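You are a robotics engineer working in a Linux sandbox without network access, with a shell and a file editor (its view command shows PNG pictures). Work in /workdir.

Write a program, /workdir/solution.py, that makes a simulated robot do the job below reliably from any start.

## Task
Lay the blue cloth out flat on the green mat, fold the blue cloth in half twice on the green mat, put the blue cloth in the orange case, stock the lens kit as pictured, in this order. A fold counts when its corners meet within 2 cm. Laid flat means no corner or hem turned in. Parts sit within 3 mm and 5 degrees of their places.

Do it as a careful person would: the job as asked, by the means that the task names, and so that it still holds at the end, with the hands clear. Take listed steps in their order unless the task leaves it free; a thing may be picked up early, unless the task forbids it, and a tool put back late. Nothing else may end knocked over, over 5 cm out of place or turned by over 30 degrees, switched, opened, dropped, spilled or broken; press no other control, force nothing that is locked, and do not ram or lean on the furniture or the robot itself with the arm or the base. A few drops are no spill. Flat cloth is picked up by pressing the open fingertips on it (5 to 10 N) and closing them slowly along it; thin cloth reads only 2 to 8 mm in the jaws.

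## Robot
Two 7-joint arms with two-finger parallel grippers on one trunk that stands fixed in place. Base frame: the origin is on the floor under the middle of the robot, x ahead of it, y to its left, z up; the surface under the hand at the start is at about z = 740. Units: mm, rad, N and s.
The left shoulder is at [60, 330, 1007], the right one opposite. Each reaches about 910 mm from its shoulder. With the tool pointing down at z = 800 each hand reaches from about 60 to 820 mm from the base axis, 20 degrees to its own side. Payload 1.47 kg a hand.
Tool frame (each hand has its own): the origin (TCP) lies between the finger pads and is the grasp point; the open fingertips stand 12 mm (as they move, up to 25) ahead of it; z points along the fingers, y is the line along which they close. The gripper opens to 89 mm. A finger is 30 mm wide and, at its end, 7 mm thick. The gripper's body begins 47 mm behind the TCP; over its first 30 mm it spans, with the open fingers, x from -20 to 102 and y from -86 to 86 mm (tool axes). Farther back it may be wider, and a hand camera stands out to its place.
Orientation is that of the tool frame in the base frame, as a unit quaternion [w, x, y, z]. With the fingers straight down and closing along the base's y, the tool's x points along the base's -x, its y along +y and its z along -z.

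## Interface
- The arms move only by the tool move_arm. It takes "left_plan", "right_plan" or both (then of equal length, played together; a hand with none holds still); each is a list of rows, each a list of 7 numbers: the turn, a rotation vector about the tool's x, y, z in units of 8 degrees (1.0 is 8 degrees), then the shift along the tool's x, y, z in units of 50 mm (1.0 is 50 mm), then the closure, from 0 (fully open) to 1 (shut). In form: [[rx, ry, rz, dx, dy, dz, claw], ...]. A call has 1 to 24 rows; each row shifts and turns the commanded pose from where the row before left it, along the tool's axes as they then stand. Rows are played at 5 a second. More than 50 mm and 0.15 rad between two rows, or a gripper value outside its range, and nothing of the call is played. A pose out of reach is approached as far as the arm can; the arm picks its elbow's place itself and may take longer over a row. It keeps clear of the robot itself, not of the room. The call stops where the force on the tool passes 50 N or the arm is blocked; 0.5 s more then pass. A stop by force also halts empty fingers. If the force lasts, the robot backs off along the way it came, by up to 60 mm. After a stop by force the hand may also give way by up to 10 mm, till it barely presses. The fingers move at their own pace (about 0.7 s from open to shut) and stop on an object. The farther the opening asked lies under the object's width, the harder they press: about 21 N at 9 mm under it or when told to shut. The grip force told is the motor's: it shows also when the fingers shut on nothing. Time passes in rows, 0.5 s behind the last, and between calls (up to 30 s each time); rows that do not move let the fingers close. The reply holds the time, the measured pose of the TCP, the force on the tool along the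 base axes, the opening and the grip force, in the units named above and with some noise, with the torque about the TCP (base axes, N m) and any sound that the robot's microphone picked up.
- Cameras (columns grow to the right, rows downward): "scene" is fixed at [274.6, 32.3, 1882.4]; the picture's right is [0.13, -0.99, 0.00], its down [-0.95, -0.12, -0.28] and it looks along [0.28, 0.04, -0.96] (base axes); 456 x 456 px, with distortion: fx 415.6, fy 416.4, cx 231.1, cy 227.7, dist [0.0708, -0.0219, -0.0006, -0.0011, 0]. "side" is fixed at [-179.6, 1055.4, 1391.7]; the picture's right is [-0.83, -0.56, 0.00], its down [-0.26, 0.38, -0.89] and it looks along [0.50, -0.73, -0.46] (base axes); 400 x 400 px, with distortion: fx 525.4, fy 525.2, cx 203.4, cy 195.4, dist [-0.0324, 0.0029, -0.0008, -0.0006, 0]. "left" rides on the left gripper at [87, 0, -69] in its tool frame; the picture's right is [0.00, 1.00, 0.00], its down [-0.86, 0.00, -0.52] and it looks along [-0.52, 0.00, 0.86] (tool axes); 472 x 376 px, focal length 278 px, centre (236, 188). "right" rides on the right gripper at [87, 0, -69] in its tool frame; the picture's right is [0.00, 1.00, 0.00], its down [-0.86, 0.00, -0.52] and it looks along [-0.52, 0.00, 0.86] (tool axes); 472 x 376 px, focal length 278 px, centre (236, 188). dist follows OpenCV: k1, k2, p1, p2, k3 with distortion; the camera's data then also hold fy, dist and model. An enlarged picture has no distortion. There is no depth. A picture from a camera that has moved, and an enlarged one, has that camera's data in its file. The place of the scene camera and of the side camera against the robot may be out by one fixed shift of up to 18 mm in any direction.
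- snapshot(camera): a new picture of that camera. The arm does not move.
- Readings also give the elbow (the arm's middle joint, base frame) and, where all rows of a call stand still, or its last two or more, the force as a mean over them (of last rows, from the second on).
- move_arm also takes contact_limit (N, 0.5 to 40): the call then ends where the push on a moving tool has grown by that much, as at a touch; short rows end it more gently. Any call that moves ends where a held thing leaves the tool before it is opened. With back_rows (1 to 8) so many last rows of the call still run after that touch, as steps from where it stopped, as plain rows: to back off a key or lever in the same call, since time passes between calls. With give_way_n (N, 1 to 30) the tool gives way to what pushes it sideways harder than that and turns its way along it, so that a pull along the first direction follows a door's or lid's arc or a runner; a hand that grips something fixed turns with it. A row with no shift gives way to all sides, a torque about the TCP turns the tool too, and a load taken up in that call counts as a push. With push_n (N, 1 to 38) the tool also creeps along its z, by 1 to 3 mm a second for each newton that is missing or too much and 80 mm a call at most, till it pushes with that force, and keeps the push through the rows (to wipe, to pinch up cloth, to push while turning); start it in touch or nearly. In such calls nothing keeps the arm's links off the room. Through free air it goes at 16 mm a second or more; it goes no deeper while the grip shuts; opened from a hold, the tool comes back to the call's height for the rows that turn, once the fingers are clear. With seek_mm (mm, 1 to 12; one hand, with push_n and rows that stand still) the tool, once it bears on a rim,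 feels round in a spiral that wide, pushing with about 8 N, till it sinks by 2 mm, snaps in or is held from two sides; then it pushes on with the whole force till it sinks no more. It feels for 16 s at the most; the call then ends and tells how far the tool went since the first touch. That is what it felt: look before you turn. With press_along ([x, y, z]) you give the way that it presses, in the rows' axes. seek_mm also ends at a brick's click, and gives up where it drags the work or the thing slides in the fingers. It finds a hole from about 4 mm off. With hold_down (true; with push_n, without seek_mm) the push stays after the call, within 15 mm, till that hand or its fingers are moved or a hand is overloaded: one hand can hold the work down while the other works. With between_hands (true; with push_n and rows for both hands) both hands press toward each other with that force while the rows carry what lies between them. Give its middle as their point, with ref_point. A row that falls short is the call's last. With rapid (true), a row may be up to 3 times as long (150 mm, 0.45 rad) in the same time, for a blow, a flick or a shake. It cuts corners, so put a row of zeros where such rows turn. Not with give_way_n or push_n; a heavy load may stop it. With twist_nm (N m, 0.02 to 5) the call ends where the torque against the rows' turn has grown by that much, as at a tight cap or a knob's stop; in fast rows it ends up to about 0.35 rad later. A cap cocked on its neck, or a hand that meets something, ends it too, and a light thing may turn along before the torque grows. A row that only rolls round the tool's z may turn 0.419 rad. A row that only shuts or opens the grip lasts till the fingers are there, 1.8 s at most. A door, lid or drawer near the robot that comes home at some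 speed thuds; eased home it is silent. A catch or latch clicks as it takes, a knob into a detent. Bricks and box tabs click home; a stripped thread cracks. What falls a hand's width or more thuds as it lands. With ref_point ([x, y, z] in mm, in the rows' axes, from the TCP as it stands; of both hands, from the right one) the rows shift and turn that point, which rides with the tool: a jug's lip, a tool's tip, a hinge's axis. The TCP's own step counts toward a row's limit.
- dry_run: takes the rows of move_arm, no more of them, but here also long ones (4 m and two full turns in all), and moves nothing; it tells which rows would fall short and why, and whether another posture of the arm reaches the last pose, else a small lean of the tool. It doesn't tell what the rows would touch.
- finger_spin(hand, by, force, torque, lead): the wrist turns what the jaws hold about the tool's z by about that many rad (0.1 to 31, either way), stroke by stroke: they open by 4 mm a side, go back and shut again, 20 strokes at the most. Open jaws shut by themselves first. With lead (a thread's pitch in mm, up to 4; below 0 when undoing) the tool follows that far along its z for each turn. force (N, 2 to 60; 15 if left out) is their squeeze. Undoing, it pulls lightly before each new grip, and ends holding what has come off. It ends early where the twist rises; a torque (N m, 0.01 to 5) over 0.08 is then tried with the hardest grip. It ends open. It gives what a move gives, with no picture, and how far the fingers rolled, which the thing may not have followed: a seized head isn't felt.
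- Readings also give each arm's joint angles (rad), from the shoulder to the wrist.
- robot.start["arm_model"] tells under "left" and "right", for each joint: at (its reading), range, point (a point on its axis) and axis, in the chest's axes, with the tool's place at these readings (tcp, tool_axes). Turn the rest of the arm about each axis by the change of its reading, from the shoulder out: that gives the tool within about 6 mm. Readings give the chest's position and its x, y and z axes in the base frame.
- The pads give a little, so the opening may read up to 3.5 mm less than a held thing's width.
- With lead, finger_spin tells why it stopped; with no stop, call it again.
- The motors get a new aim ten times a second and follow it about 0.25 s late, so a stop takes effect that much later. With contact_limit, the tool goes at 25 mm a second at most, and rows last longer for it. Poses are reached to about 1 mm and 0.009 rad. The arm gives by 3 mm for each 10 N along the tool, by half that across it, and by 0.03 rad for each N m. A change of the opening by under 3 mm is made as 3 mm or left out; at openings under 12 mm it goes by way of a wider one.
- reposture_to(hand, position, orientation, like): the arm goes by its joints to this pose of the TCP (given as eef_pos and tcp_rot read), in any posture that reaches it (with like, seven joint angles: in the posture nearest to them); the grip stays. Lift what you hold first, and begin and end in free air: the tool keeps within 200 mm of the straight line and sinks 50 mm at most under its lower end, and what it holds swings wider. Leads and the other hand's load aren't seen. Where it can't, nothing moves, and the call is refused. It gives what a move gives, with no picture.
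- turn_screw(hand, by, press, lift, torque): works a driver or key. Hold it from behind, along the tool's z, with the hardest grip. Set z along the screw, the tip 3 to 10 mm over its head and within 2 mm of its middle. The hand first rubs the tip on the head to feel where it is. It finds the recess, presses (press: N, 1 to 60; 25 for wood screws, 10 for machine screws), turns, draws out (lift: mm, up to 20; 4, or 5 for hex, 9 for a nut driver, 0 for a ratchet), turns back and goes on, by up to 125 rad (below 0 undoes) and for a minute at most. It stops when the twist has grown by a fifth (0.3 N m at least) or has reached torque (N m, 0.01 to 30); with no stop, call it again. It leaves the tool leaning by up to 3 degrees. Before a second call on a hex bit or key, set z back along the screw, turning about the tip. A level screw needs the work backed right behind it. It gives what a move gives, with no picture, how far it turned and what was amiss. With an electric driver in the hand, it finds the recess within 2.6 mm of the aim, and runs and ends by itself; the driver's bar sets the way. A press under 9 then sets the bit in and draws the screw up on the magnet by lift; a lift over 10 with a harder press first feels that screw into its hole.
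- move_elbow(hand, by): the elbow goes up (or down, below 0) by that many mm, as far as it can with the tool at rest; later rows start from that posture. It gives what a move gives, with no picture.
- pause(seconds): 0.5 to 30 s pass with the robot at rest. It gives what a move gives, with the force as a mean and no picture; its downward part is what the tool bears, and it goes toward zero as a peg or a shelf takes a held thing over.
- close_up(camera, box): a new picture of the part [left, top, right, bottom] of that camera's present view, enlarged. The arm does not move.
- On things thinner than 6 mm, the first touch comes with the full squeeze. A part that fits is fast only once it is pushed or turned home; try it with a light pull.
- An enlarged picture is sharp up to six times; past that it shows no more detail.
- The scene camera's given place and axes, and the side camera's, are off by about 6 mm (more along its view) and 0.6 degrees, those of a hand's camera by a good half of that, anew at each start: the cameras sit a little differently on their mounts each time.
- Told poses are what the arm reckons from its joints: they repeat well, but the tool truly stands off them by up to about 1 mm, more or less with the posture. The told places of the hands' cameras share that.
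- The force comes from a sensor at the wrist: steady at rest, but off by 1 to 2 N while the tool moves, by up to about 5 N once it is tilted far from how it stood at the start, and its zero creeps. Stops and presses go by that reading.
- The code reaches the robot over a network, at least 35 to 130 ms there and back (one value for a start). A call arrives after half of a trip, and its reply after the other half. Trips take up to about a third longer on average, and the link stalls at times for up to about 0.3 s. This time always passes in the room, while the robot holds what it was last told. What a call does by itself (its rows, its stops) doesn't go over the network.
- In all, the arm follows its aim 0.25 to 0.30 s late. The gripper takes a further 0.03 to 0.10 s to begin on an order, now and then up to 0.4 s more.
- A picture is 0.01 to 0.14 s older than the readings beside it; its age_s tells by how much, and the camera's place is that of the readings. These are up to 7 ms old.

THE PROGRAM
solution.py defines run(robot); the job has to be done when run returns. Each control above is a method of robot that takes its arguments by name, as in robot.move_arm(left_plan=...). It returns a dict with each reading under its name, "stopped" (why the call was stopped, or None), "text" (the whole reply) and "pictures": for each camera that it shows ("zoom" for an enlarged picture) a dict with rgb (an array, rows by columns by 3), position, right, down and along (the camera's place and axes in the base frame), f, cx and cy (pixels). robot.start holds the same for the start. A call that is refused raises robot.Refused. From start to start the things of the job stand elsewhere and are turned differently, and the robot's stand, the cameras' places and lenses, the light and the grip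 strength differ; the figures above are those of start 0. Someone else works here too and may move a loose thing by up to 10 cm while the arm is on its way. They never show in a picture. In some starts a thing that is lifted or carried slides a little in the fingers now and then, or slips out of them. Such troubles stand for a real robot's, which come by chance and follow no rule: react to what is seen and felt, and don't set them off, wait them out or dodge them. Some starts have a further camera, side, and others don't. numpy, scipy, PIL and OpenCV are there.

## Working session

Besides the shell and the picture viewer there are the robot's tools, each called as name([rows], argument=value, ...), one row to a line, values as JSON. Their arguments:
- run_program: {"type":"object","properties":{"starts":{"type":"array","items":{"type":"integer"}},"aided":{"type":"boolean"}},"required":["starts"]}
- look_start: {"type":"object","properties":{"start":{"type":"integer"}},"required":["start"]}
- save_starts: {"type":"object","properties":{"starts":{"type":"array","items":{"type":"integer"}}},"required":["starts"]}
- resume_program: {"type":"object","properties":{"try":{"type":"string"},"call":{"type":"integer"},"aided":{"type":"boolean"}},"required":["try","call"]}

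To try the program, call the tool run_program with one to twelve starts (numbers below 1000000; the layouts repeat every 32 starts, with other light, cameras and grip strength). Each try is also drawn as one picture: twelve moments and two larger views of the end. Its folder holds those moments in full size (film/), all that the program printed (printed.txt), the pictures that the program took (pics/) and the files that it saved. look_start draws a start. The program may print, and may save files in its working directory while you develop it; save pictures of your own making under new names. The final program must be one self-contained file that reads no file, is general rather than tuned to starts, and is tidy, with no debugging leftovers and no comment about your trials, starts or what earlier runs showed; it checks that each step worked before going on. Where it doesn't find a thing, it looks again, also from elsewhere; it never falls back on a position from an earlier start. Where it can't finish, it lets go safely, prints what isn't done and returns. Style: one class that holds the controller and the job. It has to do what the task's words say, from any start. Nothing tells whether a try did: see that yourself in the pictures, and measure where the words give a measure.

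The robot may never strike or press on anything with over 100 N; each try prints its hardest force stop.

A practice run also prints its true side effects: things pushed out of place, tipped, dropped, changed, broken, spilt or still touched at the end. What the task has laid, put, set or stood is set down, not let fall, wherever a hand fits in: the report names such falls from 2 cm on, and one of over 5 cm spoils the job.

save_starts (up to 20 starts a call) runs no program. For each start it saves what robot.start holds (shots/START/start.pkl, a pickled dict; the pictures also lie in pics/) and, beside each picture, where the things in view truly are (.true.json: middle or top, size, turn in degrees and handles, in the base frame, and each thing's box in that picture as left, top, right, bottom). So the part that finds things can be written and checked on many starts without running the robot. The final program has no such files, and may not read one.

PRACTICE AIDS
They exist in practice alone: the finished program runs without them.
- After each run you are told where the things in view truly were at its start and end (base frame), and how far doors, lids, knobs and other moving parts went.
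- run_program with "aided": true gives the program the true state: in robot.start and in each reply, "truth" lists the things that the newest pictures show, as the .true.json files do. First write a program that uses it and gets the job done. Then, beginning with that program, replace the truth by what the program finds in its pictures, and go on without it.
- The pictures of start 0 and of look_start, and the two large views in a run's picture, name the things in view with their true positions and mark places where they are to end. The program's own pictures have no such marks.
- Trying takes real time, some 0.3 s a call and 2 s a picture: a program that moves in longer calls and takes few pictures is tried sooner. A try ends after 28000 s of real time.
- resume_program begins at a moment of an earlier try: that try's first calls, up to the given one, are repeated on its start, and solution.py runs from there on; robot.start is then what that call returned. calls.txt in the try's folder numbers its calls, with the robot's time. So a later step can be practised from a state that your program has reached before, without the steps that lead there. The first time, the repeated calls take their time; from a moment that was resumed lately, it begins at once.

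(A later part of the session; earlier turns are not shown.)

```bash
cd /workdir; ls; wc -l src/*.py tools/*; cat src/a_head.py
```

```text
exp.py
pics
runs
shots
solution.py
src
start0
tools
view
   281 src/a_head.py
   158 src/b_cloth.py
   126 src/c_kit.py
   142 src/e_job.py
   143 src/f_look.py
   169 src/g_parts.py
   279 src/h_cloth.py
   130 src/i_fold.py
   111 tools/base.py
     8 tools/bundle.pkl
    11 tools/data.py
    97 tools/dev.py
    44 tools/exp_book_edge.py
    37 tools/exp_collect.py
    27 tools/exp_drop.py
    21 tools/exp_edgegrab.py
    17 tools/exp_fold1_edge.py
    15 tools/exp_fold1_over.py
    23 tools/exp_fold2_drape.py
    20 tools/exp_kit.py
    28 tools/exp_tab.py
    20 tools/kin.py
    27 tools/layouts.py
     2 tools/lg.sh
   112 tools/lib.py
     2 tools/mk.sh
    19 tools/mont.py
    10 tools/pm.sh
    16 tools/show.sh
    53 tools/t_bundle.py
     8 tools/t_c.py
     8 tools/t_case.py
    33 tools/t_col.py
    27 tools/t_finger.py
    22 tools/t_hole.py
    16 tools/t_kit.py
    25 tools/t_plan.py
    13 tools/t_r.py
    10 tools/t_work.py
    17 tools/v.sh
    17 tools/vis.py
  2344 total
"""Lay the cloth flat, fold it twice, put it in the case and stock the lens kit.

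Lengths are in mm and angles in degrees, in the robot's base frame. A hand's pose is the array
[x, y, z, yaw, tilt, roll]: yaw is the bearing of the tool's x axis (the camera's side), tilt leans
the fingers toward that side, and roll leans them to the left of it.
"""
from dataclasses import dataclass

import cv2
import numpy as np
from scipy.ndimage import gaussian_filter1d, map_coordinates
from scipy.optimize import least_squares
from scipy.spatial import KDTree
from scipy.spatial.transform import Rotation

HANDS = ("left", "right")
SIDE = {"left": 1, "right": -1}
SHOULDER = {"left": np.array([60.0, 330.0, 1007.0]), "right": np.array([60.0, -330.0, 1007.0])}
CAMERA_IN_TOOL = np.array([87.0, 0.0, -69.0])
CAMERA_AXES = Rotation.from_euler("ZX", [90, -31.2], degrees=True).as_matrix()
FULL_OPENING = 89.0
TABLE = 740.0
CLOTH_SIDE = 300.0
NEAR, FAR = -1, 1


class Trouble(Exception):
    """A step did not work out."""


# ---------------------------------------------------------------------------------- geometry

def unit(v):
    return np.asarray(v, float) / np.linalg.norm(v)


def heading(angle):
    return np.array([np.cos(np.radians(angle)), np.sin(np.radians(angle))])


def bearing(v):
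    return float(np.degrees(np.arctan2(v[1], v[0])))


def nearest(angle, target, period=360.0):
    """The angle that is equivalent to `angle` and nearest to `target`."""
    return target + (angle - target + period / 2) % period - period / 2


def perp(v):
    return np.array([-v[1], v[0]])


def dist(a, b):
    return float(np.linalg.norm(np.asarray(a)[:2] - np.asarray(b)[:2]))


def gaps(points, others):
    """The distance from each point to the nearest of the others."""
    return KDTree(others).query(points)[0]


def grid(middle, spans, steps):
    axes = [m + np.arange(-span, span + step / 2, step) for m, span, step in zip(middle, spans, steps)]
    return np.stack(np.meshgrid(*axes), -1).reshape(-1, len(axes))


def border(polygon, count):
    """That many points along each side of a polygon."""
    return np.concatenate([np.linspace(a, b, count, endpoint=False) for a, b in zip(polygon, np.roll(polygon, -1, 0))])


@dataclass
class Frame:
    """A place on the table with a direction."""
    centre: np.ndarray
    angle: float

    @property
    def ahead(self):
        return heading(self.angle)

    @property
    def left(self):
        return heading(self.angle + 90)

    def at(self, ahead, left):
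        return self.centre + np.multiply.outer(ahead, self.ahead) + np.multiply.outer(left, self.left)

    def local(self, points):
        return (np.asarray(points, float)[..., :2] - self.centre) @ np.column_stack([self.ahead, self.left])

    def corners(self, ahead, left):
        return np.array([self.at(i * ahead, j * left) for i, j in ((-1, -1), (1, -1), (1, 1), (-1, 1))])

    def outside(self, points, ahead, left):
        """How far points lie outside a rectangle round this place; below zero they lie inside."""
        beyond = np.abs(self.local(points)) - [ahead, left]
        return np.linalg.norm(np.maximum(beyond, 0), axis=-1) + np.minimum(beyond.max(-1), 0)


def azimuth(hand, point):
    return bearing(np.asarray(point)[:2] - SHOULDER[hand][:2])


def tool_axes(yaw, tilt, roll=0.0):
    return Rotation.from_euler("ZXY", [yaw, roll, -tilt], degrees=True).as_matrix() * [1, -1, -1]


def tip_in_tool(tilt):
    """Where the shut fingertips pinch: a leaning finger stands on its heel."""
    return np.array([-12.0 * np.clip(tilt / 8.0, -1, 1), 0.0, 25.0])


def tip_pose(point, height, yaw, tilt=0.0, roll=0.0):
    """The pose that puts the shut fingertips `height` above a point of the table."""
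    tip = np.array([point[0], point[1], TABLE + height])
    return np.array([*(tip - tool_axes(yaw, tilt, roll) @ tip_in_tool(tilt)), yaw, tilt, roll])


def grip_pose(point, height, yaw, tilt):
    """The pose that puts the middle of the pads `height` above a point of the table."""
    return np.array([*([point[0], point[1], TABLE + height] - 13.0 * tool_axes(yaw, tilt)[:, 2]), yaw, tilt, 0.0])


def lifted(pose, height):
    return pose + [0, 0, height, 0, 0, 0]


def tip_of(pose):
    return pose[:3] + tool_axes(*pose[3:]) @ tip_in_tool(pose[4])


def camera_pose(point, height, yaw, tilt):
    """The pose that puts the hand's camera `height` above a point of the table."""
    eye = np.array([point[0], point[1], TABLE + height])
    return np.array([*(eye - tool_axes(yaw, tilt) @ CAMERA_IN_TOOL), yaw, tilt, 0.0])


def reach_margin(hand, pose):
    """How much farther the arm could stretch at this pose."""
    z = tool_axes(*pose[3:])[:, 2]
    flange = pose[:3] - 247.0 * z - SHOULDER[hand]
    along = flange @ z
    return 649.0 - np.hypot(np.linalg.norm(flange - along * z) - 76.0, along)


# ---------------------------------------------------------------------------------- pictures

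class View:
    """A picture with its camera.

    `mount` is the camera's true shift and turn from its told place, in its own axes, and `green`
    is the colour in which it sees the mat.
    """

    def __init__(self, picture, mount=np.zeros(6), green=np.full(3, 128.0)):
        self.rgb, self.green = picture["rgb"], green
        axes = Rotation.from_matrix(np.column_stack([picture["right"], picture["down"], picture["along"]]))
        self.eye = picture["position"] + axes.apply(mount[:3])
        self.axes = (axes * Rotation.from_rotvec(mount[3:], degrees=True)).as_matrix()
        self.focal = float(picture["f"])
        self.centre = np.array([picture["cx"], picture["cy"]], float) - 0.5

    def project(self, points):
        local = (np.asarray(points, float) - self.eye) @ self.axes
        return local[..., :2] / np.maximum(local[..., 2:], 1.0) * self.focal + self.centre

    def on_level(self, pixels, z):
        """Where the rays through these pixels meet the level z."""
        flat = (np.asarray(pixels, float) - self.centre) / self.focal
        rays = np.concatenate([flat, np.ones_like(flat[..., :1])], -1) @ self.axes.T
        return self.eye[:2] + rays[..., :2] * (z - self.eye[2]) / np.minimum(rays[..., 2:], -1e-3)

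    def shows(self, pixels):
        return ((pixels >= 1) & (pixels <= np.array(self.rgb.shape[1::-1]) - 2)).all(-1)

    def plan(self, middle, half, z=TABLE + 1, step=1.0):
        """The picture redrawn as a map of the level z."""
        origin = np.round(np.asarray(middle)[:2] - half)
        xs, ys = (o + np.arange(0, 2 * h, step) for o, h in zip(origin, np.broadcast_to(half, 2)))
        x, y = np.meshgrid(xs, ys)
        pixels = self.project(np.stack([x, y, np.full_like(x, z)], -1)).astype(np.float32)
        rgb = cv2.remap(self.rgb, pixels[..., 0], pixels[..., 1], cv2.INTER_LINEAR)
        return Plan(rgb, self.shows(pixels), origin, step, self.green)

    def likeliest(self, outlines):
        """The index of the outline whose strokes have most contrast across them."""
        middles, normals = crossings(self.project(outlines))
        light = np.log(cv2.GaussianBlur(self.rgb.astype(np.float32), (0, 0), 0.8) + 8)
        contrast = np.abs(sample(light, middles + 3 * normals) - sample(light, middles - 3 * normals)).mean(-1)
        return np.argmax(np.minimum(contrast, 0.7).mean(1))

    def fit(self, outline, guess, spread, reaches):
        """Adjust the parameters of an outline till its strokes lie on edges of the picture.

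        Returns the parameters and the share of the strokes in view that found an edge.
        """
        image, found = cv2.GaussianBlur(self.rgb.astype(np.float32), (0, 0), 0.8), np.array(guess, float)
        for reach in reaches:
            middles, normals = crossings(self.project(outline(found)))
            offsets = np.arange(-reach, reach + 0.1, 0.125)
            probes = middles[:, None] + offsets[:, None] * normals[:, None]
            change = np.linalg.norm(sample(image, probes + normals[:, None]) - sample(image, probes - normals[:, None]), axis=2)
            best = np.argmax(gaussian_filter1d(change, 3, axis=1) * (1 - 0.3 * (offsets / reach) ** 2), 1)
            edges, seen = middles + offsets[best, None] * normals, self.shows(middles)
            weights = seen * np.clip(change.max(1) / 12 - 0.3, 0, 1)

            def misses(parameters):
                return ((self.project(outline(parameters)).mean(1) - edges) * normals).sum(1)

            found = least_squares(lambda parameters: np.r_[weights * misses(parameters) / (reach / 5), (parameters - guess) / spread],
                                  found, loss="cauchy", x_scale=spread).x
        return found, ((np.abs(misses(found)) < reach / 2) & (weights > 0.2)).sum() / max(seen.sum(), 1)


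def sample(image, pixels):
    """The picture's values at pixels of any shape."""
    layers = np.moveaxis(np.atleast_3d(image), -1, 0)
    return np.stack([map_coordinates(layer, [pixels[..., 1], pixels[..., 0]], order=1, mode="nearest") for layer in layers], -1)


def strokes(points):
    return np.stack([points[:-1], points[1:]], 1)


def crossings(ends):
    """The middles of strokes in a picture, and the directions across them."""
    normals = (ends[..., 1, :] - ends[..., 0, :]) @ [[0, 1], [-1, 0]]
    return ends.mean(-2), normals / np.linalg.norm(normals, axis=-1, keepdims=True)


def circle(centre, z, radius, count=48):
    rim = np.asarray(centre)[:2] + radius * heading(np.linspace(0, 360, count + 1)).T
    return np.column_stack([rim, np.full(count + 1, z)])


@dataclass
class Plan:
    """A map of a level: columns run along x and rows along y."""
    rgb: np.ndarray
    seen: np.ndarray
    origin: np.ndarray
    step: float
    green: np.ndarray

    def match(self, *colours):
        """How well each pixel has one of these colours, from 0 to 1."""
        r, g, b = np.moveaxis(np.log((cv2.GaussianBlur(self.rgb.astype(np.float32), (0, 0), 0.7) + 4) / (self.green + 4)), -1, 0)
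        tones = np.stack([r - g, b - g, (r + g + b) / 3], -1)
        miss = np.min([np.linalg.norm((tones - tone) / leeway, axis=-1) for tone, leeway in colours], 0)
        return (np.clip(3.2 - 2 * miss, 0, 1) * self.seen).astype(np.float32)

    def mean_round(self, layer, outer, inner=-1.0):
        """The mean of a layer over a disc or a ring round each pixel."""
        span = np.arange(-int(outer / self.step), int(outer / self.step) + 1) * self.step
        radius = np.hypot(*np.meshgrid(span, span))
        kernel = ((radius <= outer) & (radius > inner)).astype(np.float32)
        return cv2.filter2D(layer, -1, kernel / kernel.sum())

    def patches(self, mask, least):
        """The connected patches of a mask that cover at least that area, largest first."""
        count, labels, stats, _ = cv2.connectedComponentsWithStats(mask.astype(np.uint8))
        return [labels == label for label in 1 + np.argsort(-stats[1:, 4]) if stats[label, 4] * self.step ** 2 >= least]

    def points(self, mask):
        return self.world(np.argwhere(mask)[:, ::-1])

    def inside(self, polygon):
        corners = np.round(self.pixels(polygon)).astype(np.int32)
        return cv2.fillPoly(np.zeros(self.seen.shape, np.uint8), [corners], 1) > 0

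    def world(self, pixels):
        return self.origin + self.step * np.asarray(pixels, float)

    def pixels(self, points):
        return (np.asarray(points, float)[..., :2] - self.origin) / self.step

    def sample(self, layer, points):
        at = np.round(self.pixels(points)).astype(int)
        return layer[np.clip(at[..., 1], 0, layer.shape[0] - 1), np.clip(at[..., 0], 0, layer.shape[1] - 1)]
```

```bash
cd /workdir; cat src/b_cloth.py src/e_job.py
```

```text
# ---------------------------------------------------------------------------------- the cloth

@dataclass
class Corner:
    """A sharp turn of the cloth's outline, with the two straight runs that leave it."""
    point: np.ndarray
    edges: np.ndarray
    lengths: np.ndarray
    angle: float
    blunt: float
    clean: float

    @property
    def inward(self):
        return unit(self.edges.sum(0))

    @property
    def doubt(self):
        """Near zero for a true corner that lies flat and free."""
        return (max(abs(self.angle - 92) - 4, 0) / 12 + max(self.blunt - 2.5, 0) / 2
                + max(55 - self.lengths.min(), 0) / 25 + max(65 - self.clean, 0) / 25)


class Cloth:
    """The blue cloth as it shows on a map of the table."""

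    def __init__(self, plan):
        self.plan = plan
        r, g, b = np.moveaxis(cv2.GaussianBlur(plan.rgb.astype(np.float32), (0, 0), 0.8 / plan.step) + 2, -1, 0)
        blueness = (b - g) / (b + g)
        blue = (blueness > 0.07) & ((b - r) / (b + r) > 0.15) & plan.seen
        count, labels, stats, _ = cv2.connectedComponentsWithStats(blue.astype(np.uint8))
        if count < 2 or stats[1:, 4].max() * plan.step ** 2 < 1500:
            raise Trouble("the cloth is not in view")
        body = (labels == 1 + np.argmax(stats[1:, 4])).astype(np.uint8)
        contour = max(cv2.findContours(body, cv2.RETR_EXTERNAL, cv2.CHAIN_APPROX_NONE)[0], key=len)
        self.mask = cv2.drawContours(np.zeros_like(body), [contour], -1, 1, -1)
        self.area = float(self.mask.sum()) * plan.step ** 2
        self.centre = plan.world(np.argwhere(self.mask).mean(0)[::-1])
        self.cut_off = bool((cv2.dilate(self.mask, np.ones((5, 5), np.uint8), borderValue=0).astype(bool)
                             & ~np.pad(plan.seen[1:-1, 1:-1], 1)).any())
        self.outline = self._resample(plan.world(contour[:, 0]))
        self.creases = self._creases(np.log(b), np.log(r))
        self.corners = sorted(self._corners(), key=lambda corner: corner.doubt)

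    @staticmethod
    def _resample(points):
        """The outline anticlockwise, one point to the millimetre."""
        points = gaussian_filter1d(points, 1.0, axis=0, mode="wrap")
        if cv2.contourArea(points.astype(np.float32), True) < 0:
            points = points[::-1]
        closed = np.vstack([points, points[:1]])
        run = np.r_[0, np.cumsum(np.linalg.norm(np.diff(closed, axis=0), axis=1))]
        return np.column_stack([np.interp(np.arange(run[-1]), run, closed[:, i]) for i in (0, 1)])

    def _creases(self, *channels):
        """Where shading or a hem shows that the cloth is not one smooth layer."""
        step = self.plan.step
        inner = (cv2.distanceTransform(self.mask, cv2.DIST_L2, 3) * step > 3.5).astype(np.float32)

        def blur(layer, sigma):
            weight = cv2.GaussianBlur(inner, (0, 0), sigma / step)
            return cv2.GaussianBlur(layer * inner, (0, 0), sigma / step) / np.maximum(weight, 1e-3)

        blue, red = channels
        shade = np.abs(blur(blue, 1.8) - blur(blue, 9.0)) / 0.055
        sheen = np.abs(blur(red - blue, 1.8) - blur(red - blue, 9.0)) / 0.09
        return (np.maximum(shade, sheen) > 1) & (inner > 0)

    def _straight_run(self, index, way):
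        """The line along which the outline leaves a point, and how far it keeps to it."""
        points = self.outline[(index + way * np.arange(330)) % len(self.outline)]
        length = 22
        while True:
            part = points[4:length]
            middle = part.mean(0)
            along = np.linalg.svd(part - middle, full_matrices=False)[2][0]
            along *= np.sign(along @ (part[-1] - part[0]))
            ahead = points[length:length + 6]
            if len(ahead) < 6 or np.abs((ahead - middle) @ perp(along)).max() > 2.0 + length / 100:
                return middle, along, length
            length += 4

    def _corners(self):
        line, span = self.outline, 12
        back, ahead = np.roll(line, span, 0) - line, np.roll(line, -span, 0) - line
        turn = np.degrees(np.arctan2(ahead[:, 0] * back[:, 1] - ahead[:, 1] * back[:, 0], (back * ahead).sum(1))) % 360
        sharpest = np.min([np.roll(turn, k) for k in range(-span, span + 1)], 0)
        creases = self.plan.world(np.argwhere(self.creases)[:, ::-1])
        for index in np.flatnonzero((turn == sharpest) & (turn < 135)):
            (p, a, length_a), (q, b, length_b) = self._straight_run(index, 1), self._straight_run(index, -1)
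            angle = np.degrees(np.arccos(np.clip(a @ b, -1, 1)))
            if not 30 < angle < 150:
                continue
            point = p + a * np.linalg.solve(np.column_stack([a, -b]), q - p)[0]
            radii = np.sort(np.linalg.norm(creases - point, axis=1))
            enough = int(25 / self.plan.step ** 2)
            clean = radii[enough] if len(radii) > enough else CLOTH_SIDE
            blunt = np.linalg.norm(line - point, axis=1).min()
            if blunt > 8:
                point = line[index]
            yield Corner(point, np.array([a, b]), np.array([length_a, length_b], float), angle, blunt, clean)

    def along_outline(self, point, length=0):
        """The outline's point at that distance round from `point`, and the inward normal there."""
        line = self.outline
        index = np.argmin(np.linalg.norm(line - point, axis=1)) + int(length)
        return line[index % len(line)], perp(unit(line[(index + 12) % len(line)] - line[(index - 12) % len(line)]))

    def hem_length(self, point, way):
        """How far the outline runs on from a point without a marked bend."""
        index = np.argmin(np.linalg.norm(self.outline - point, axis=1))
        points = self.outline[(index + way * np.arange(330)) % len(self.outline)]
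        for length in range(40, 310, 5):
            chord = unit(points[length] - points[5])
            if (np.abs((points[5:length] - points[5]) @ perp(chord)).max() > 10
                    or unit(points[length + 12] - points[length - 4]) @ chord < 0.88):
                break
        return length

    def creased(self, point, radius):
        """The share of the cloth round a point that is creased."""
        near = cv2.circle(np.zeros_like(self.mask), self.plan.pixels(point).astype(int).tolist(), int(radius / self.plan.step), 1, -1)
        return (self.creases & (near > 0)).sum() / max((self.mask & near).sum(), 1)

    def box(self):
        """The corners, anticlockwise, of the smallest rectangle round the cloth."""
        corners = cv2.boxPoints(cv2.minAreaRect(self.outline.astype(np.float32))).astype(float)
        return corners if cv2.contourArea(corners.astype(np.float32), True) > 0 else corners[::-1]

    def frame(self, angle):
        """The middle of the cloth's box, facing along the side that is nearest to that angle."""
        box = self.box()
        return Frame(box.mean(0), nearest(bearing(box[1] - box[0]), angle, 90))

    def farthest(self, direction):
        return self.outline[np.argmax(self.outline @ direction)]

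    def edge(self, frame, axis, sign, across):
        """Where the outline crosses an axis of a frame on one side, that far off the axis."""
        local = frame.local(self.outline)
        reach = sign * local[np.abs(local[:, 1 - axis] - across) < 14, axis]
        if len(reach) < 10:
            raise Trouble("the cloth does not lie where it did")
        return sign * float(np.median(reach[reach > reach.max() - 10]))

    def is_spread(self):
        return self.area > 0.73 * CLOTH_SIDE ** 2

    def is_folded(self, folds):
        """Whether the cloth fills the rectangle, and no more, that it has when flat or folded that often."""
        box = self.box()
        sides = np.sort([dist(box[0], box[1]), dist(box[1], box[2])])
        least, most = (((290, 290), (320, 320)), ((138, 285), (165, 315)), ((135, 135), (175, 175)))[folds]
        return (not self.cut_off and (least < sides).all() and (sides < most).all()
                and gaps(border(box, 30), self.outline).max() < (13, 20, 25)[folds])


# ---------------------------------------------------------------------------------- the job

class Job:
    """Controls the two arms and does the job with them."""

    PARKED = {"left": np.array([400.0, 480.0, 1060.0, 20.0, 0.0, 0.0]), "right": np.array([380.0, -330.0, 1060.0, 20.0, 0.0, 0.0])}
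    EASY_POSTURE = [0.0, -0.3, 0.0, 2.0, 0.0, 1.4, 0.0]
    PINCH_SPAN = 50.0
    HEM = 9.0

    def __init__(self, robot):
        self.robot = robot
        self.state = robot.start
        self.opening = {hand: FULL_OPENING for hand in HANDS}
        self.cameras, self.parts = {}, {}
        self.front = self.right_edge = self.left_edge = self.obstacles = None
        self.case = self.work = self.brink = self.cloth_place = None
        self.shaking, self.hem_span, self.goes = True, 270, 45
        self.free_side = NEAR
        self.chance = np.random.default_rng(0)

    # ------------------------------------------------------------------------------ moving

    def act(self, control, **arguments):
        reply = getattr(self.robot, control)(**arguments)
        if "left_eef_pos" in reply:
            self.state = reply
        return reply

    def tell(self, text):
        print(text)

    def note(self, *things):
        pass

    def axes(self, hand):
        return Rotation.from_quat(np.roll(self.state[hand + "_tcp_rot"], -1)).as_matrix()

    def pose(self, hand):
        position = self.state[hand + "_eef_pos"]
        yaw, roll, pitch = Rotation.from_matrix(self.axes(hand) * [1, -1, -1]).as_euler("ZXY", degrees=True)
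        return np.array([*position, nearest(yaw, azimuth(hand, position)), -pitch, roll])

    def width(self, hand):
        return self.state[hand + "_width"]

    def row(self, hand, turn=(0, 0, 0), shift=(0, 0, 0)):
        closure = np.clip(1 - self.opening[hand] / FULL_OPENING, 0, 1)
        return [*map(float, np.divide(turn, np.radians(8))), *map(float, np.divide(shift, 50)), float(closure)]

    def play(self, rows, **options):
        """Play the hands' rows together; tell why they were stopped, if they were."""
        for first in range(0, len(next(iter(rows.values()))), 24):
            plans = {hand + "_plan": rows[hand][first:first + 24] for hand in rows}
            stopped = self.act("move_arm", **plans, **options)["stopped"]
            if stopped:
                return stopped
        return None

    def travel(self, ways, step, **options):
        """Take the hands along straight lines through their lists of poses."""
        here = {hand: self.pose(hand) for hand in ways}
        last = {hand: (here[hand][:3], self.axes(hand)) for hand in ways}
        rows = {hand: [] for hand in ways}
        for goals in zip(*ways.values()):
            legs = {hand: goal - here[hand] for hand, goal in zip(ways, goals)}
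            count = int(max(max(np.linalg.norm(leg[:3]) / step, np.linalg.norm(leg[3:]) / 7.5) for leg in legs.values())) + 1
            for hand, leg in legs.items():
                for pose in here[hand] + np.outer(np.arange(1, count + 1) / count, leg):
                    (position, axes), new_axes = last[hand], tool_axes(*pose[3:])
                    turn = Rotation.from_matrix(axes.T @ new_axes).as_rotvec()
                    rows[hand].append(self.row(hand, turn, axes.T @ (pose[:3] - position)))
                    last[hand] = pose[:3], new_axes
                here[hand] = here[hand] + leg
        return self.play(rows, **options)

    def move(self, step=45.0, within=15.0, **ways):
        """Move through free air, and make sure that the hands arrive."""
        ways = {hand: np.atleast_2d(way) for hand, way in ways.items()}
        stopped = self.travel(ways, step)
        if stopped:
            raise Trouble(stopped)
        for hand, way in ways.items():
            if np.linalg.norm(self.pose(hand)[:3] - way[-1, :3]) > within:
                raise Trouble(f"the {hand} hand did not get to {way[-1, :3].round()}")

    def feel(self, hand, pose, force, step=10.0):
        """Move toward a pose until something pushes back; tell whether something did."""
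        return self.travel({hand: [pose]}, step, contact_limit=force) is not None

    def raised(self, hand, height):
        """The hand's pose with its fingertips at least that high above the table."""
        return self.above(hand, self.pose(hand), height)

    @staticmethod
    def above(hand, pose, height):
        """A pose raised to at least that height, and leant outward if the reach asks for it."""
        pose = lifted(pose, max(TABLE + height - tip_of(pose)[2], 0))
        tip, outward = tip_of(pose), heading(azimuth(hand, pose) - pose[3])
        for _ in range(12):
            if reach_margin(hand, pose) > 6:
                break
            pose = tip_pose(tip, tip[2] - TABLE, pose[3], *(pose[4:] + 2 * outward))
        return pose

    def way_to(self, hand, pose, height=130.0):
        """Up, across and down to a pose."""
        return [self.raised(hand, height), self.above(hand, pose, height), pose]

    def set_jaws(self, **openings):
        self.opening.update(openings)
        self.play({hand: [self.row(hand)] for hand in openings})

    def park(self, *hands):
        for hand in hands:
            try:
                if dist(self.pose(hand), self.PARKED[hand]) > 20:
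                    self.move(**{hand: self.way_to(hand, self.PARKED[hand])})
            except Trouble:
                self.take_easy_posture(hand)

    def take_easy_posture(self, hand):
        """Park an arm in a posture that leaves every joint room to move."""
        pose = self.PARKED[hand]
        orientation = np.roll(Rotation.from_matrix(tool_axes(*pose[3:])).as_quat(), 1)
        self.act("reposture_to", hand=hand, position=pose[:3].tolist(), orientation=orientation.tolist(),
                 like=self.EASY_POSTURE)

    @staticmethod
    def lean_for(hand, yaw, *points, height=0.0):
        """The least tilt with which the hand reaches all these points, and the reach left over."""
        margins = {tilt: min(reach_margin(hand, tip_pose(point, height, yaw, tilt)) for point in points)
                   for tilt in (0, 10, 15, 20, 25, 30, 35, 40, -10, -15, -20)}
        tilt = next((tilt for tilt in margins if margins[tilt] >= 25), max(margins, key=margins.get))
        return tilt, margins[tilt]

    def reaching(self, hand, point, height, yaw):
        """The pose for the fingertips above a point, leaning as much as the reach asks for."""
        return tip_pose(point, height, yaw, self.lean_for(hand, yaw, point, height=height)[0])
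```

```bash
cd /workdir; cat src/c_kit.py src/f_look.py
```

```text
# ---------------------------------------------------------------------------------- the kit

# Colours against that of the mat: the logarithms of red/green, blue/green and brightness, and their leeway.
GREEN = (0.0, 0.0, -0.1), (0.10, 0.10, 0.6)
BLUE = (-0.19, 0.62, -0.2), (0.2, 0.22, 0.8)
ORANGE = (0.97, -0.38, -0.2), (0.2, 0.28, 0.5)
GREY = (0.29, 0.26, -0.2), (0.1, 0.08, 0.35)
WHITE = (0.32, 0.20, 0.62), (0.08, 0.06, 0.33)
CREAM = (0.33, 0.09, 0.58), (0.08, 0.06, 0.33)
GLASS = (0.15, 0.24, 0.48), (0.08, 0.07, 0.33)
TEAL = (-0.48, 0.23, -0.07), (0.22, 0.10, 0.33)
DARK_TEAL = (-0.5, 0.13, -0.7), (0.28, 0.13, 0.6)
BROWN = (0.48, -0.2, -0.9), (0.25, 0.22, 0.5)
YELLOW = (0.43, -0.8, -0.4), (0.14, 0.38, 0.6)
RED = (1.0, -0.03, -0.9), (0.3, 0.17, 0.5)
BLACK = (0.15, 0.1, -1.4), (0.2, 0.2, 0.4)

CASE_HALF = (140.0, 100.0)
CASE_FLOOR = 4.0
FOAM_TOP = 24.5
COMPARTMENT = -38.5
HOLE_ROW = 98.2
CARRY = 100.0


@dataclass(frozen=True)
class Part:
    """A round part that stands upright, and its hole in the foam."""
    name: str
    height: float
    radius: float
    top_radius: float
    grip_height: float
    top: tuple
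    body: tuple
    hole: float
    hole_radius: float


PARTS = (Part("lens fluid bottle", 75.7, 16.0, 9.1, 42.0, WHITE, BROWN, 72.6, 17.0),
         Part("swab tube", 81.5, 13.5, 13.5, 72.0, WHITE, YELLOW, 33.6, 14.0),
         Part("tissue pot", 45.7, 19.5, 19.5, 41.0, TEAL, DARK_TEAL, -8.2, 20.0),
         Part("pen torch", 63.6, 9.5, 9.3, 55.0, CREAM, RED, -46.2, 9.9),
         Part("pocket microscope", 48.3, 12.5, 10.1, 42.0, GLASS, BLACK, -77.1, 11.4))


def find_mount(picture):
    """How a hand's camera truly sits, from the outline of the open fingers; None if that does not show."""
    edges = [((15.3, 51.9, 8), (15.3, 51.9, -4)), ((15.3, 47.2, 10.3), (15.3, 50.9, 10.3)),
             ((11, 44.35, 10.45), (-11, 44.35, 10.45)), ((-14.15, 44.35, 6), (-14.15, 44.35, -18))]
    fingers = np.concatenate([strokes(np.linspace(*edge, 14) * [1, side, 1]) for edge in edges for side in (1, -1)])
    fingers, view = (fingers - CAMERA_IN_TOOL) @ CAMERA_AXES, View(picture)

    def outline(mount):
        return view.eye + (fingers - mount[:3]) @ Rotation.from_rotvec(mount[3:], degrees=True).as_matrix() @ view.axes.T

    shifts = grid([0, 0, 0], [13.5, 13.5, 12], [1.5, 1.5, 3])
    shift = shifts[view.likeliest(view.eye + (fingers[::3] - shifts[:, None, None]) @ view.axes.T)]
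    mount, share = view.fit(outline, np.r_[shift, 0, 0, 0], np.repeat([5, 0.2], 3), (6, 4, 2.5, 2))
    return mount if share > 0.7 else None


def find_green(picture):
    """The colour in which a picture shows the mat; None if it shows too little of it."""
    pixels = picture["rgb"].reshape(-1, 3).astype(float)
    r, g, b = pixels.T
    mat = (g > 1.12 * r) & (g > 1.05 * b) & (g > 40)
    return np.median(pixels[mat], 0) if mat.mean() > 0.08 else None


def find_part(view, part, middle, half, base=0.0):
    """Where a part stands in this view, on a level `base` above the table, and how sure that is."""
    step = 1.0 if np.max(half) < 200 else 1.5
    top = view.plan(middle, half, TABLE + base + part.height, step)
    foot = view.plan(middle, half, TABLE + base + 22, step)
    like_top = top.match(part.top)
    filled = top.mean_round(like_top, 0.8 * part.top_radius)
    body = np.clip(foot.mean_round(foot.match(part.body), part.radius + 2) / 0.2, 0, 1)
    score = filled * (1 + 0.5 * body) - top.mean_round(like_top, part.top_radius + 4, part.top_radius + 1)
    score = cv2.GaussianBlur(score, (0, 0), 1.0)
    return top.points(score == score.max())[0], float(score.max())


def fit_part(view, part, point, base=0.0):
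    """The exact place of a part from the rim of its top; None if no such rim shows there."""
    scale = view.focal / np.linalg.norm(view.eye - [*point, TABLE + base + part.height])
    point, share = view.fit(lambda centre: strokes(circle(centre, TABLE + base + part.height, part.top_radius)),
                            point, np.full(2, 3.0), np.maximum(np.array([1.8, 1.2, 0.8]) * scale, 1.5))
    return point if share > 0.45 else None


def find_case(view, middle, half):
    """The case's frame, with the foam at its front end, and how sure that is."""
    plan = view.plan(middle, np.add(half, 200), TABLE + FOAM_TOP, 1.5)
    orange, grey = plan.match(ORANGE), plan.match(GREY)
    holes = [np.concatenate([circle((HOLE_ROW, part.hole), 0, part.hole_radius + more, 5)[1:, :2] for part in PARTS]) for more in (-3, 3)]
    signs = [(orange, border(Frame(np.array([COMPARTMENT, 0]), 0).corners(93, 90), 7)),
             (-orange - grey / 2, border(Frame(np.zeros(2), 0).corners(*np.add(CASE_HALF, 5)), 7)),
             (grey - orange, grid([HOLE_ROW, 0], [33, 88], [66, 22])), (-grey / 2, holes[0]), (grey / 2, holes[1])]
    places, angles, step = grid(middle, np.broadcast_to(half, 2), (9, 9)), np.arange(-180, 180, 6), 9.0
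    share = plan.sample(cv2.blur(orange, (130, 130)), places)
    places = places[share >= 0.25 * share.max()]
    for _ in range(3):
        scores = np.zeros((len(angles), len(places)))
        for layer, spots in signs:
            layers = cv2.GaussianBlur(np.dstack([layer, plan.seen.astype(np.float32)]), (0, 0), 0.7 + step / 4)
            for score, angle in zip(scores, angles):
                total, seen = plan.sample(layers, places[:, None] + Frame(np.zeros(2), angle).at(*spots.T)).mean(1).T
                score += total / np.maximum(seen, 0.4)
        angle, place = np.unravel_index(np.argmax(scores), scores.shape)
        case, step = Frame(places[place], float(angles[angle])), step / 3
        places, angles = grid(case.centre, (5 * step, 5 * step), (step, step)), case.angle + np.arange(-5, 6) * step / 1.5
    return case, float(scores.max())


def fit_hole(view, part, point):
    """The exact place of a part's empty hole, from its rim and the edge of its floor; None if it does not show."""
    rim, floor = (strokes(circle((0, 0), TABLE + level, part.hole_radius)) for level in (FOAM_TOP, CASE_FLOOR))
    through = view.on_level(view.project(floor.mean(1) + [*point, 0]), TABLE + FOAM_TOP)
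    edges = np.concatenate([rim, floor[np.linalg.norm(through - point, axis=1) < part.hole_radius - 2]])
    places = grid([*point, 0], [10, 10, 0], [0.8, 0.8, 1])
    guess = places[view.likeliest(edges + places[:, None, None]), :2]
    point, share = view.fit(lambda centre: edges + [*centre, 0], guess, np.full(2, 2.0), (5, 4))
    return point if share > 0.6 else None
    # ------------------------------------------------------------------------------ looking

    def calibrate(self, hand):
        """Find how a hand's camera sits and how it sees colours."""
        for x, y in ((560, 200), (520, 80), (600, 280), (500, 260)):
            self.move(**{hand: self.way_to(hand, tip_pose((x, SIDE[hand] * y), 230, 0, 45))})
            picture = self.shoot(hand)
            self.cameras[hand] = find_mount(picture), find_green(picture)
            if all(found is not None for found in self.cameras[hand]):
                return self.park(hand)
        raise Trouble(f"the {hand} camera does not show the fingers and the mat")

    def shoot(self, hand, box=None):
        """A picture from a hand's camera, or a part of it enlarged, once the arm has come to rest."""
        self.act("pause", seconds=0.5)
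        if box is None:
            return self.act("snapshot", camera=hand)["pictures"][hand]
        return self.act("close_up", camera=hand, box=[int(v) for v in box])["pictures"]["zoom"]

    def picture(self, hand, box=None):
        return View(self.shoot(hand, box), *self.cameras[hand])

    def zoom(self, hand, point, height):
        """An enlarged picture of a point that high above the table."""
        lens = self.robot.start["pictures"][hand]
        half, size = np.array([75, 60]), np.array(lens["rgb"].shape[1::-1])
        ray = (([*point, TABLE + height] - self.pose(hand)[:3]) @ self.axes(hand) - CAMERA_IN_TOOL) @ CAMERA_AXES
        middle = np.clip(size / 2 + lens["f"] * ray[:2] / ray[2], half, size - half)
        return self.picture(hand, [*(middle - half), *(middle + half)])

    def look_down(self, hand, point, height, yaw):
        """A picture of the table round a point, from above it or from as near as the arm gets."""
        self.opening[hand] = FULL_OPENING
        back = unit(SHOULDER[hand][:2] - point)
        for retreat in range(0, 400, 20):
            pose = camera_pose(point + retreat * back, height, yaw, 19 + np.degrees(np.arctan2(retreat, height)))
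            if reach_margin(hand, pose) > 25:
                break
        self.move(within=80, **{hand: self.way_to(hand, pose)})
        return self.picture(hand, [84, 0, 388, 242])

    def look_from(self, hand, eye, height, point):
        """A picture of a point of the table, with the hand's camera that high above `eye`."""
        self.opening[hand] = FULL_OPENING
        tilt = 22 + np.degrees(np.arctan2(dist(eye, point), height))
        self.move(**{hand: self.way_to(hand, camera_pose(eye, height, bearing(point - eye), tilt))})
        return self.picture(hand)

    def overview(self, hand, y):
        """A picture of the table's whole depth round that y."""
        self.opening[hand] = FULL_OPENING
        self.move(within=80, **{hand: self.way_to(hand, camera_pose((440, y), 560, 0, 33))})
        return self.picture(hand)

    def search(self, name, find, sure, views=()):
        """Look over the table from one place after another till `find` is sure of a thing."""
        area = (self.front + 200, (self.right_edge + self.left_edge) / 2), (260, (self.left_edge - self.right_edge) / 2 + 80)
        finds, places = [find(view, *area) for view in views], [-230, 20, -520, -110, -370]
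        while not finds or max(score for _, score in finds) < sure:
            if not places:
                raise Trouble(f"the {name} is not to be seen")
            finds.append(find(self.overview("right", places.pop(0)), *area))
        return max(finds, key=lambda found: found[1])[0]

    def search_case(self, views=()):
        self.case = self.search("case", find_case, 1.5, views)

    def search_part(self, part, views=()):
        self.parts[part] = self.search(part.name, lambda view, *area: find_part(view, part, *area), 0.98, views)

    def survey(self):
        """Find the mat, what stands on it, and the cloth."""
        views = [self.overview("left", 330)]
        self.park("left")
        views += [self.overview("right", y) for y in (-60, -400)]
        plans = [view.plan((560, 0), (320, 760), step=2) for view in views]
        plan, green = plans[0], np.any([plan.match(GREEN) > 0.5 for plan in plans], 0)
        mat = next(iter(plan.patches(green, 100000)), None)
        if mat is None:
            raise Trouble("the mat is not to be seen")
        rows, columns = mat[mat.any(1)], mat[:, mat.any(0)]
        self.front, self.right_edge = plan.world([np.median(rows.argmax(1)), np.percentile(columns.argmax(0), 25)])
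        self.left_edge = plan.world([0, len(mat) - 1 - np.percentile(columns[::-1].argmax(0), 25)])[1]
        blue = np.any([plan.match(BLUE) > 0.5 for plan in plans], 0)
        taken = cv2.morphologyEx((plan.inside(self.mat(0)) & ~green & ~blue).astype(np.uint8), cv2.MORPH_OPEN, np.ones((31, 31)))
        self.search_case(views)
        self.obstacles = np.vstack([plan.points(cv2.morphologyEx(taken, cv2.MORPH_GRADIENT, np.ones((2, 2))))[::4],
                                    border(self.case.corners(*CASE_HALF), 20)])
        for part in PARTS:
            self.search_part(part, views)
        return self.see_cloth(views[0], (600, 270), (320, 420))

    def mat(self, margin):
        """The corners of the mat's near part, moved inward by a margin."""
        x, y = (self.front + margin, self.front + 600), (self.right_edge + margin, self.left_edge - margin)
        return np.array([(x[0], y[0]), (x[1], y[0]), (x[1], y[1]), (x[0], y[1])])

    def see_cloth(self, view, middle, half):
        plan = view.plan(middle, half)
        plan.seen[:max(int(plan.pixels([0, self.right_edge + 10])[1]), 0)] = False
        return Cloth(plan)

    # ------------------------------------------------------------------------------ planning

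    def choose_work_place(self):
        """Where on the mat the flat cloth is to lie: clear of other things, and in reach of both hands."""
        options = []
        for angle in range(-40, 1, 5):
            half = CLOTH_SIDE / 2 * np.abs(heading(angle)).sum()
            for x in self.front + half + np.array([25, 50, 75]):
                for y in np.arange(self.left_edge - half - 40, -50, -15):
                    frame = Frame(np.array([x, y]), angle)
                    room = frame.outside(self.obstacles, CLOTH_SIDE / 2, CLOTH_SIDE / 2).min() - 45
                    if room < -30:
                        break
                    lean, reach = self.lean_for("right", angle + 90, frame.at(135, -132), frame.at(-120, -132))
                    reach = min(reach, self.lean_for("left", angle + 90, frame.at(135, 132))[1], 25)
                    score = (reach - 0.1 * lean - 0.15 * abs(angle) + min(room, 0.05 * room, 3) + 0.05 * (x - half)
                             - 0.05 * abs(y - 160) - 0.15 * max(y + 290 - self.left_edge, 0))
                    options.append((score, frame))
        if not options:
            raise Trouble("there is no room for the cloth on the mat")
        return max(options, key=lambda option: option[0])[1]

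    def choose_brink(self):
        """The place on the table's front edge at which the cloth is folded."""
        def merit(y):
            room = min(Frame(np.array([self.front + 60, y]), 0).outside(self.obstacles, 80, 150).min(),
                       Frame(np.array([self.front + 100, y + 40]), 0).outside(self.obstacles, 80, 85).min())
            return min(room, 25) - 0.1 * abs(y - 85)

        return Frame(np.array([self.front - 10, max(np.arange(self.left_edge - 180, 20, -10), key=merit)]), 0)

    def packing_way(self):
        """The middle of the case's compartment, facing the wall from which the cloth is laid into it."""
        return Frame(self.case.at(COMPARTMENT, 0), nearest(self.case.angle, -90, 90))

    def out_of_the_way(self, points, cloth):
        """How far points lie outside the room that the cloth and the hands on it will take."""
        packing = self.packing_way()
        return np.min([Frame(self.work.at(-170, 165), self.work.angle).outside(points, 400, 400),
                       Frame(self.brink.at(70, 175), 0).outside(points, 200, 380), gaps(points, cloth.outline) - 130,
                       Frame(packing.at(-250, 0), packing.angle).outside(points, 200, 125)], 0)
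```

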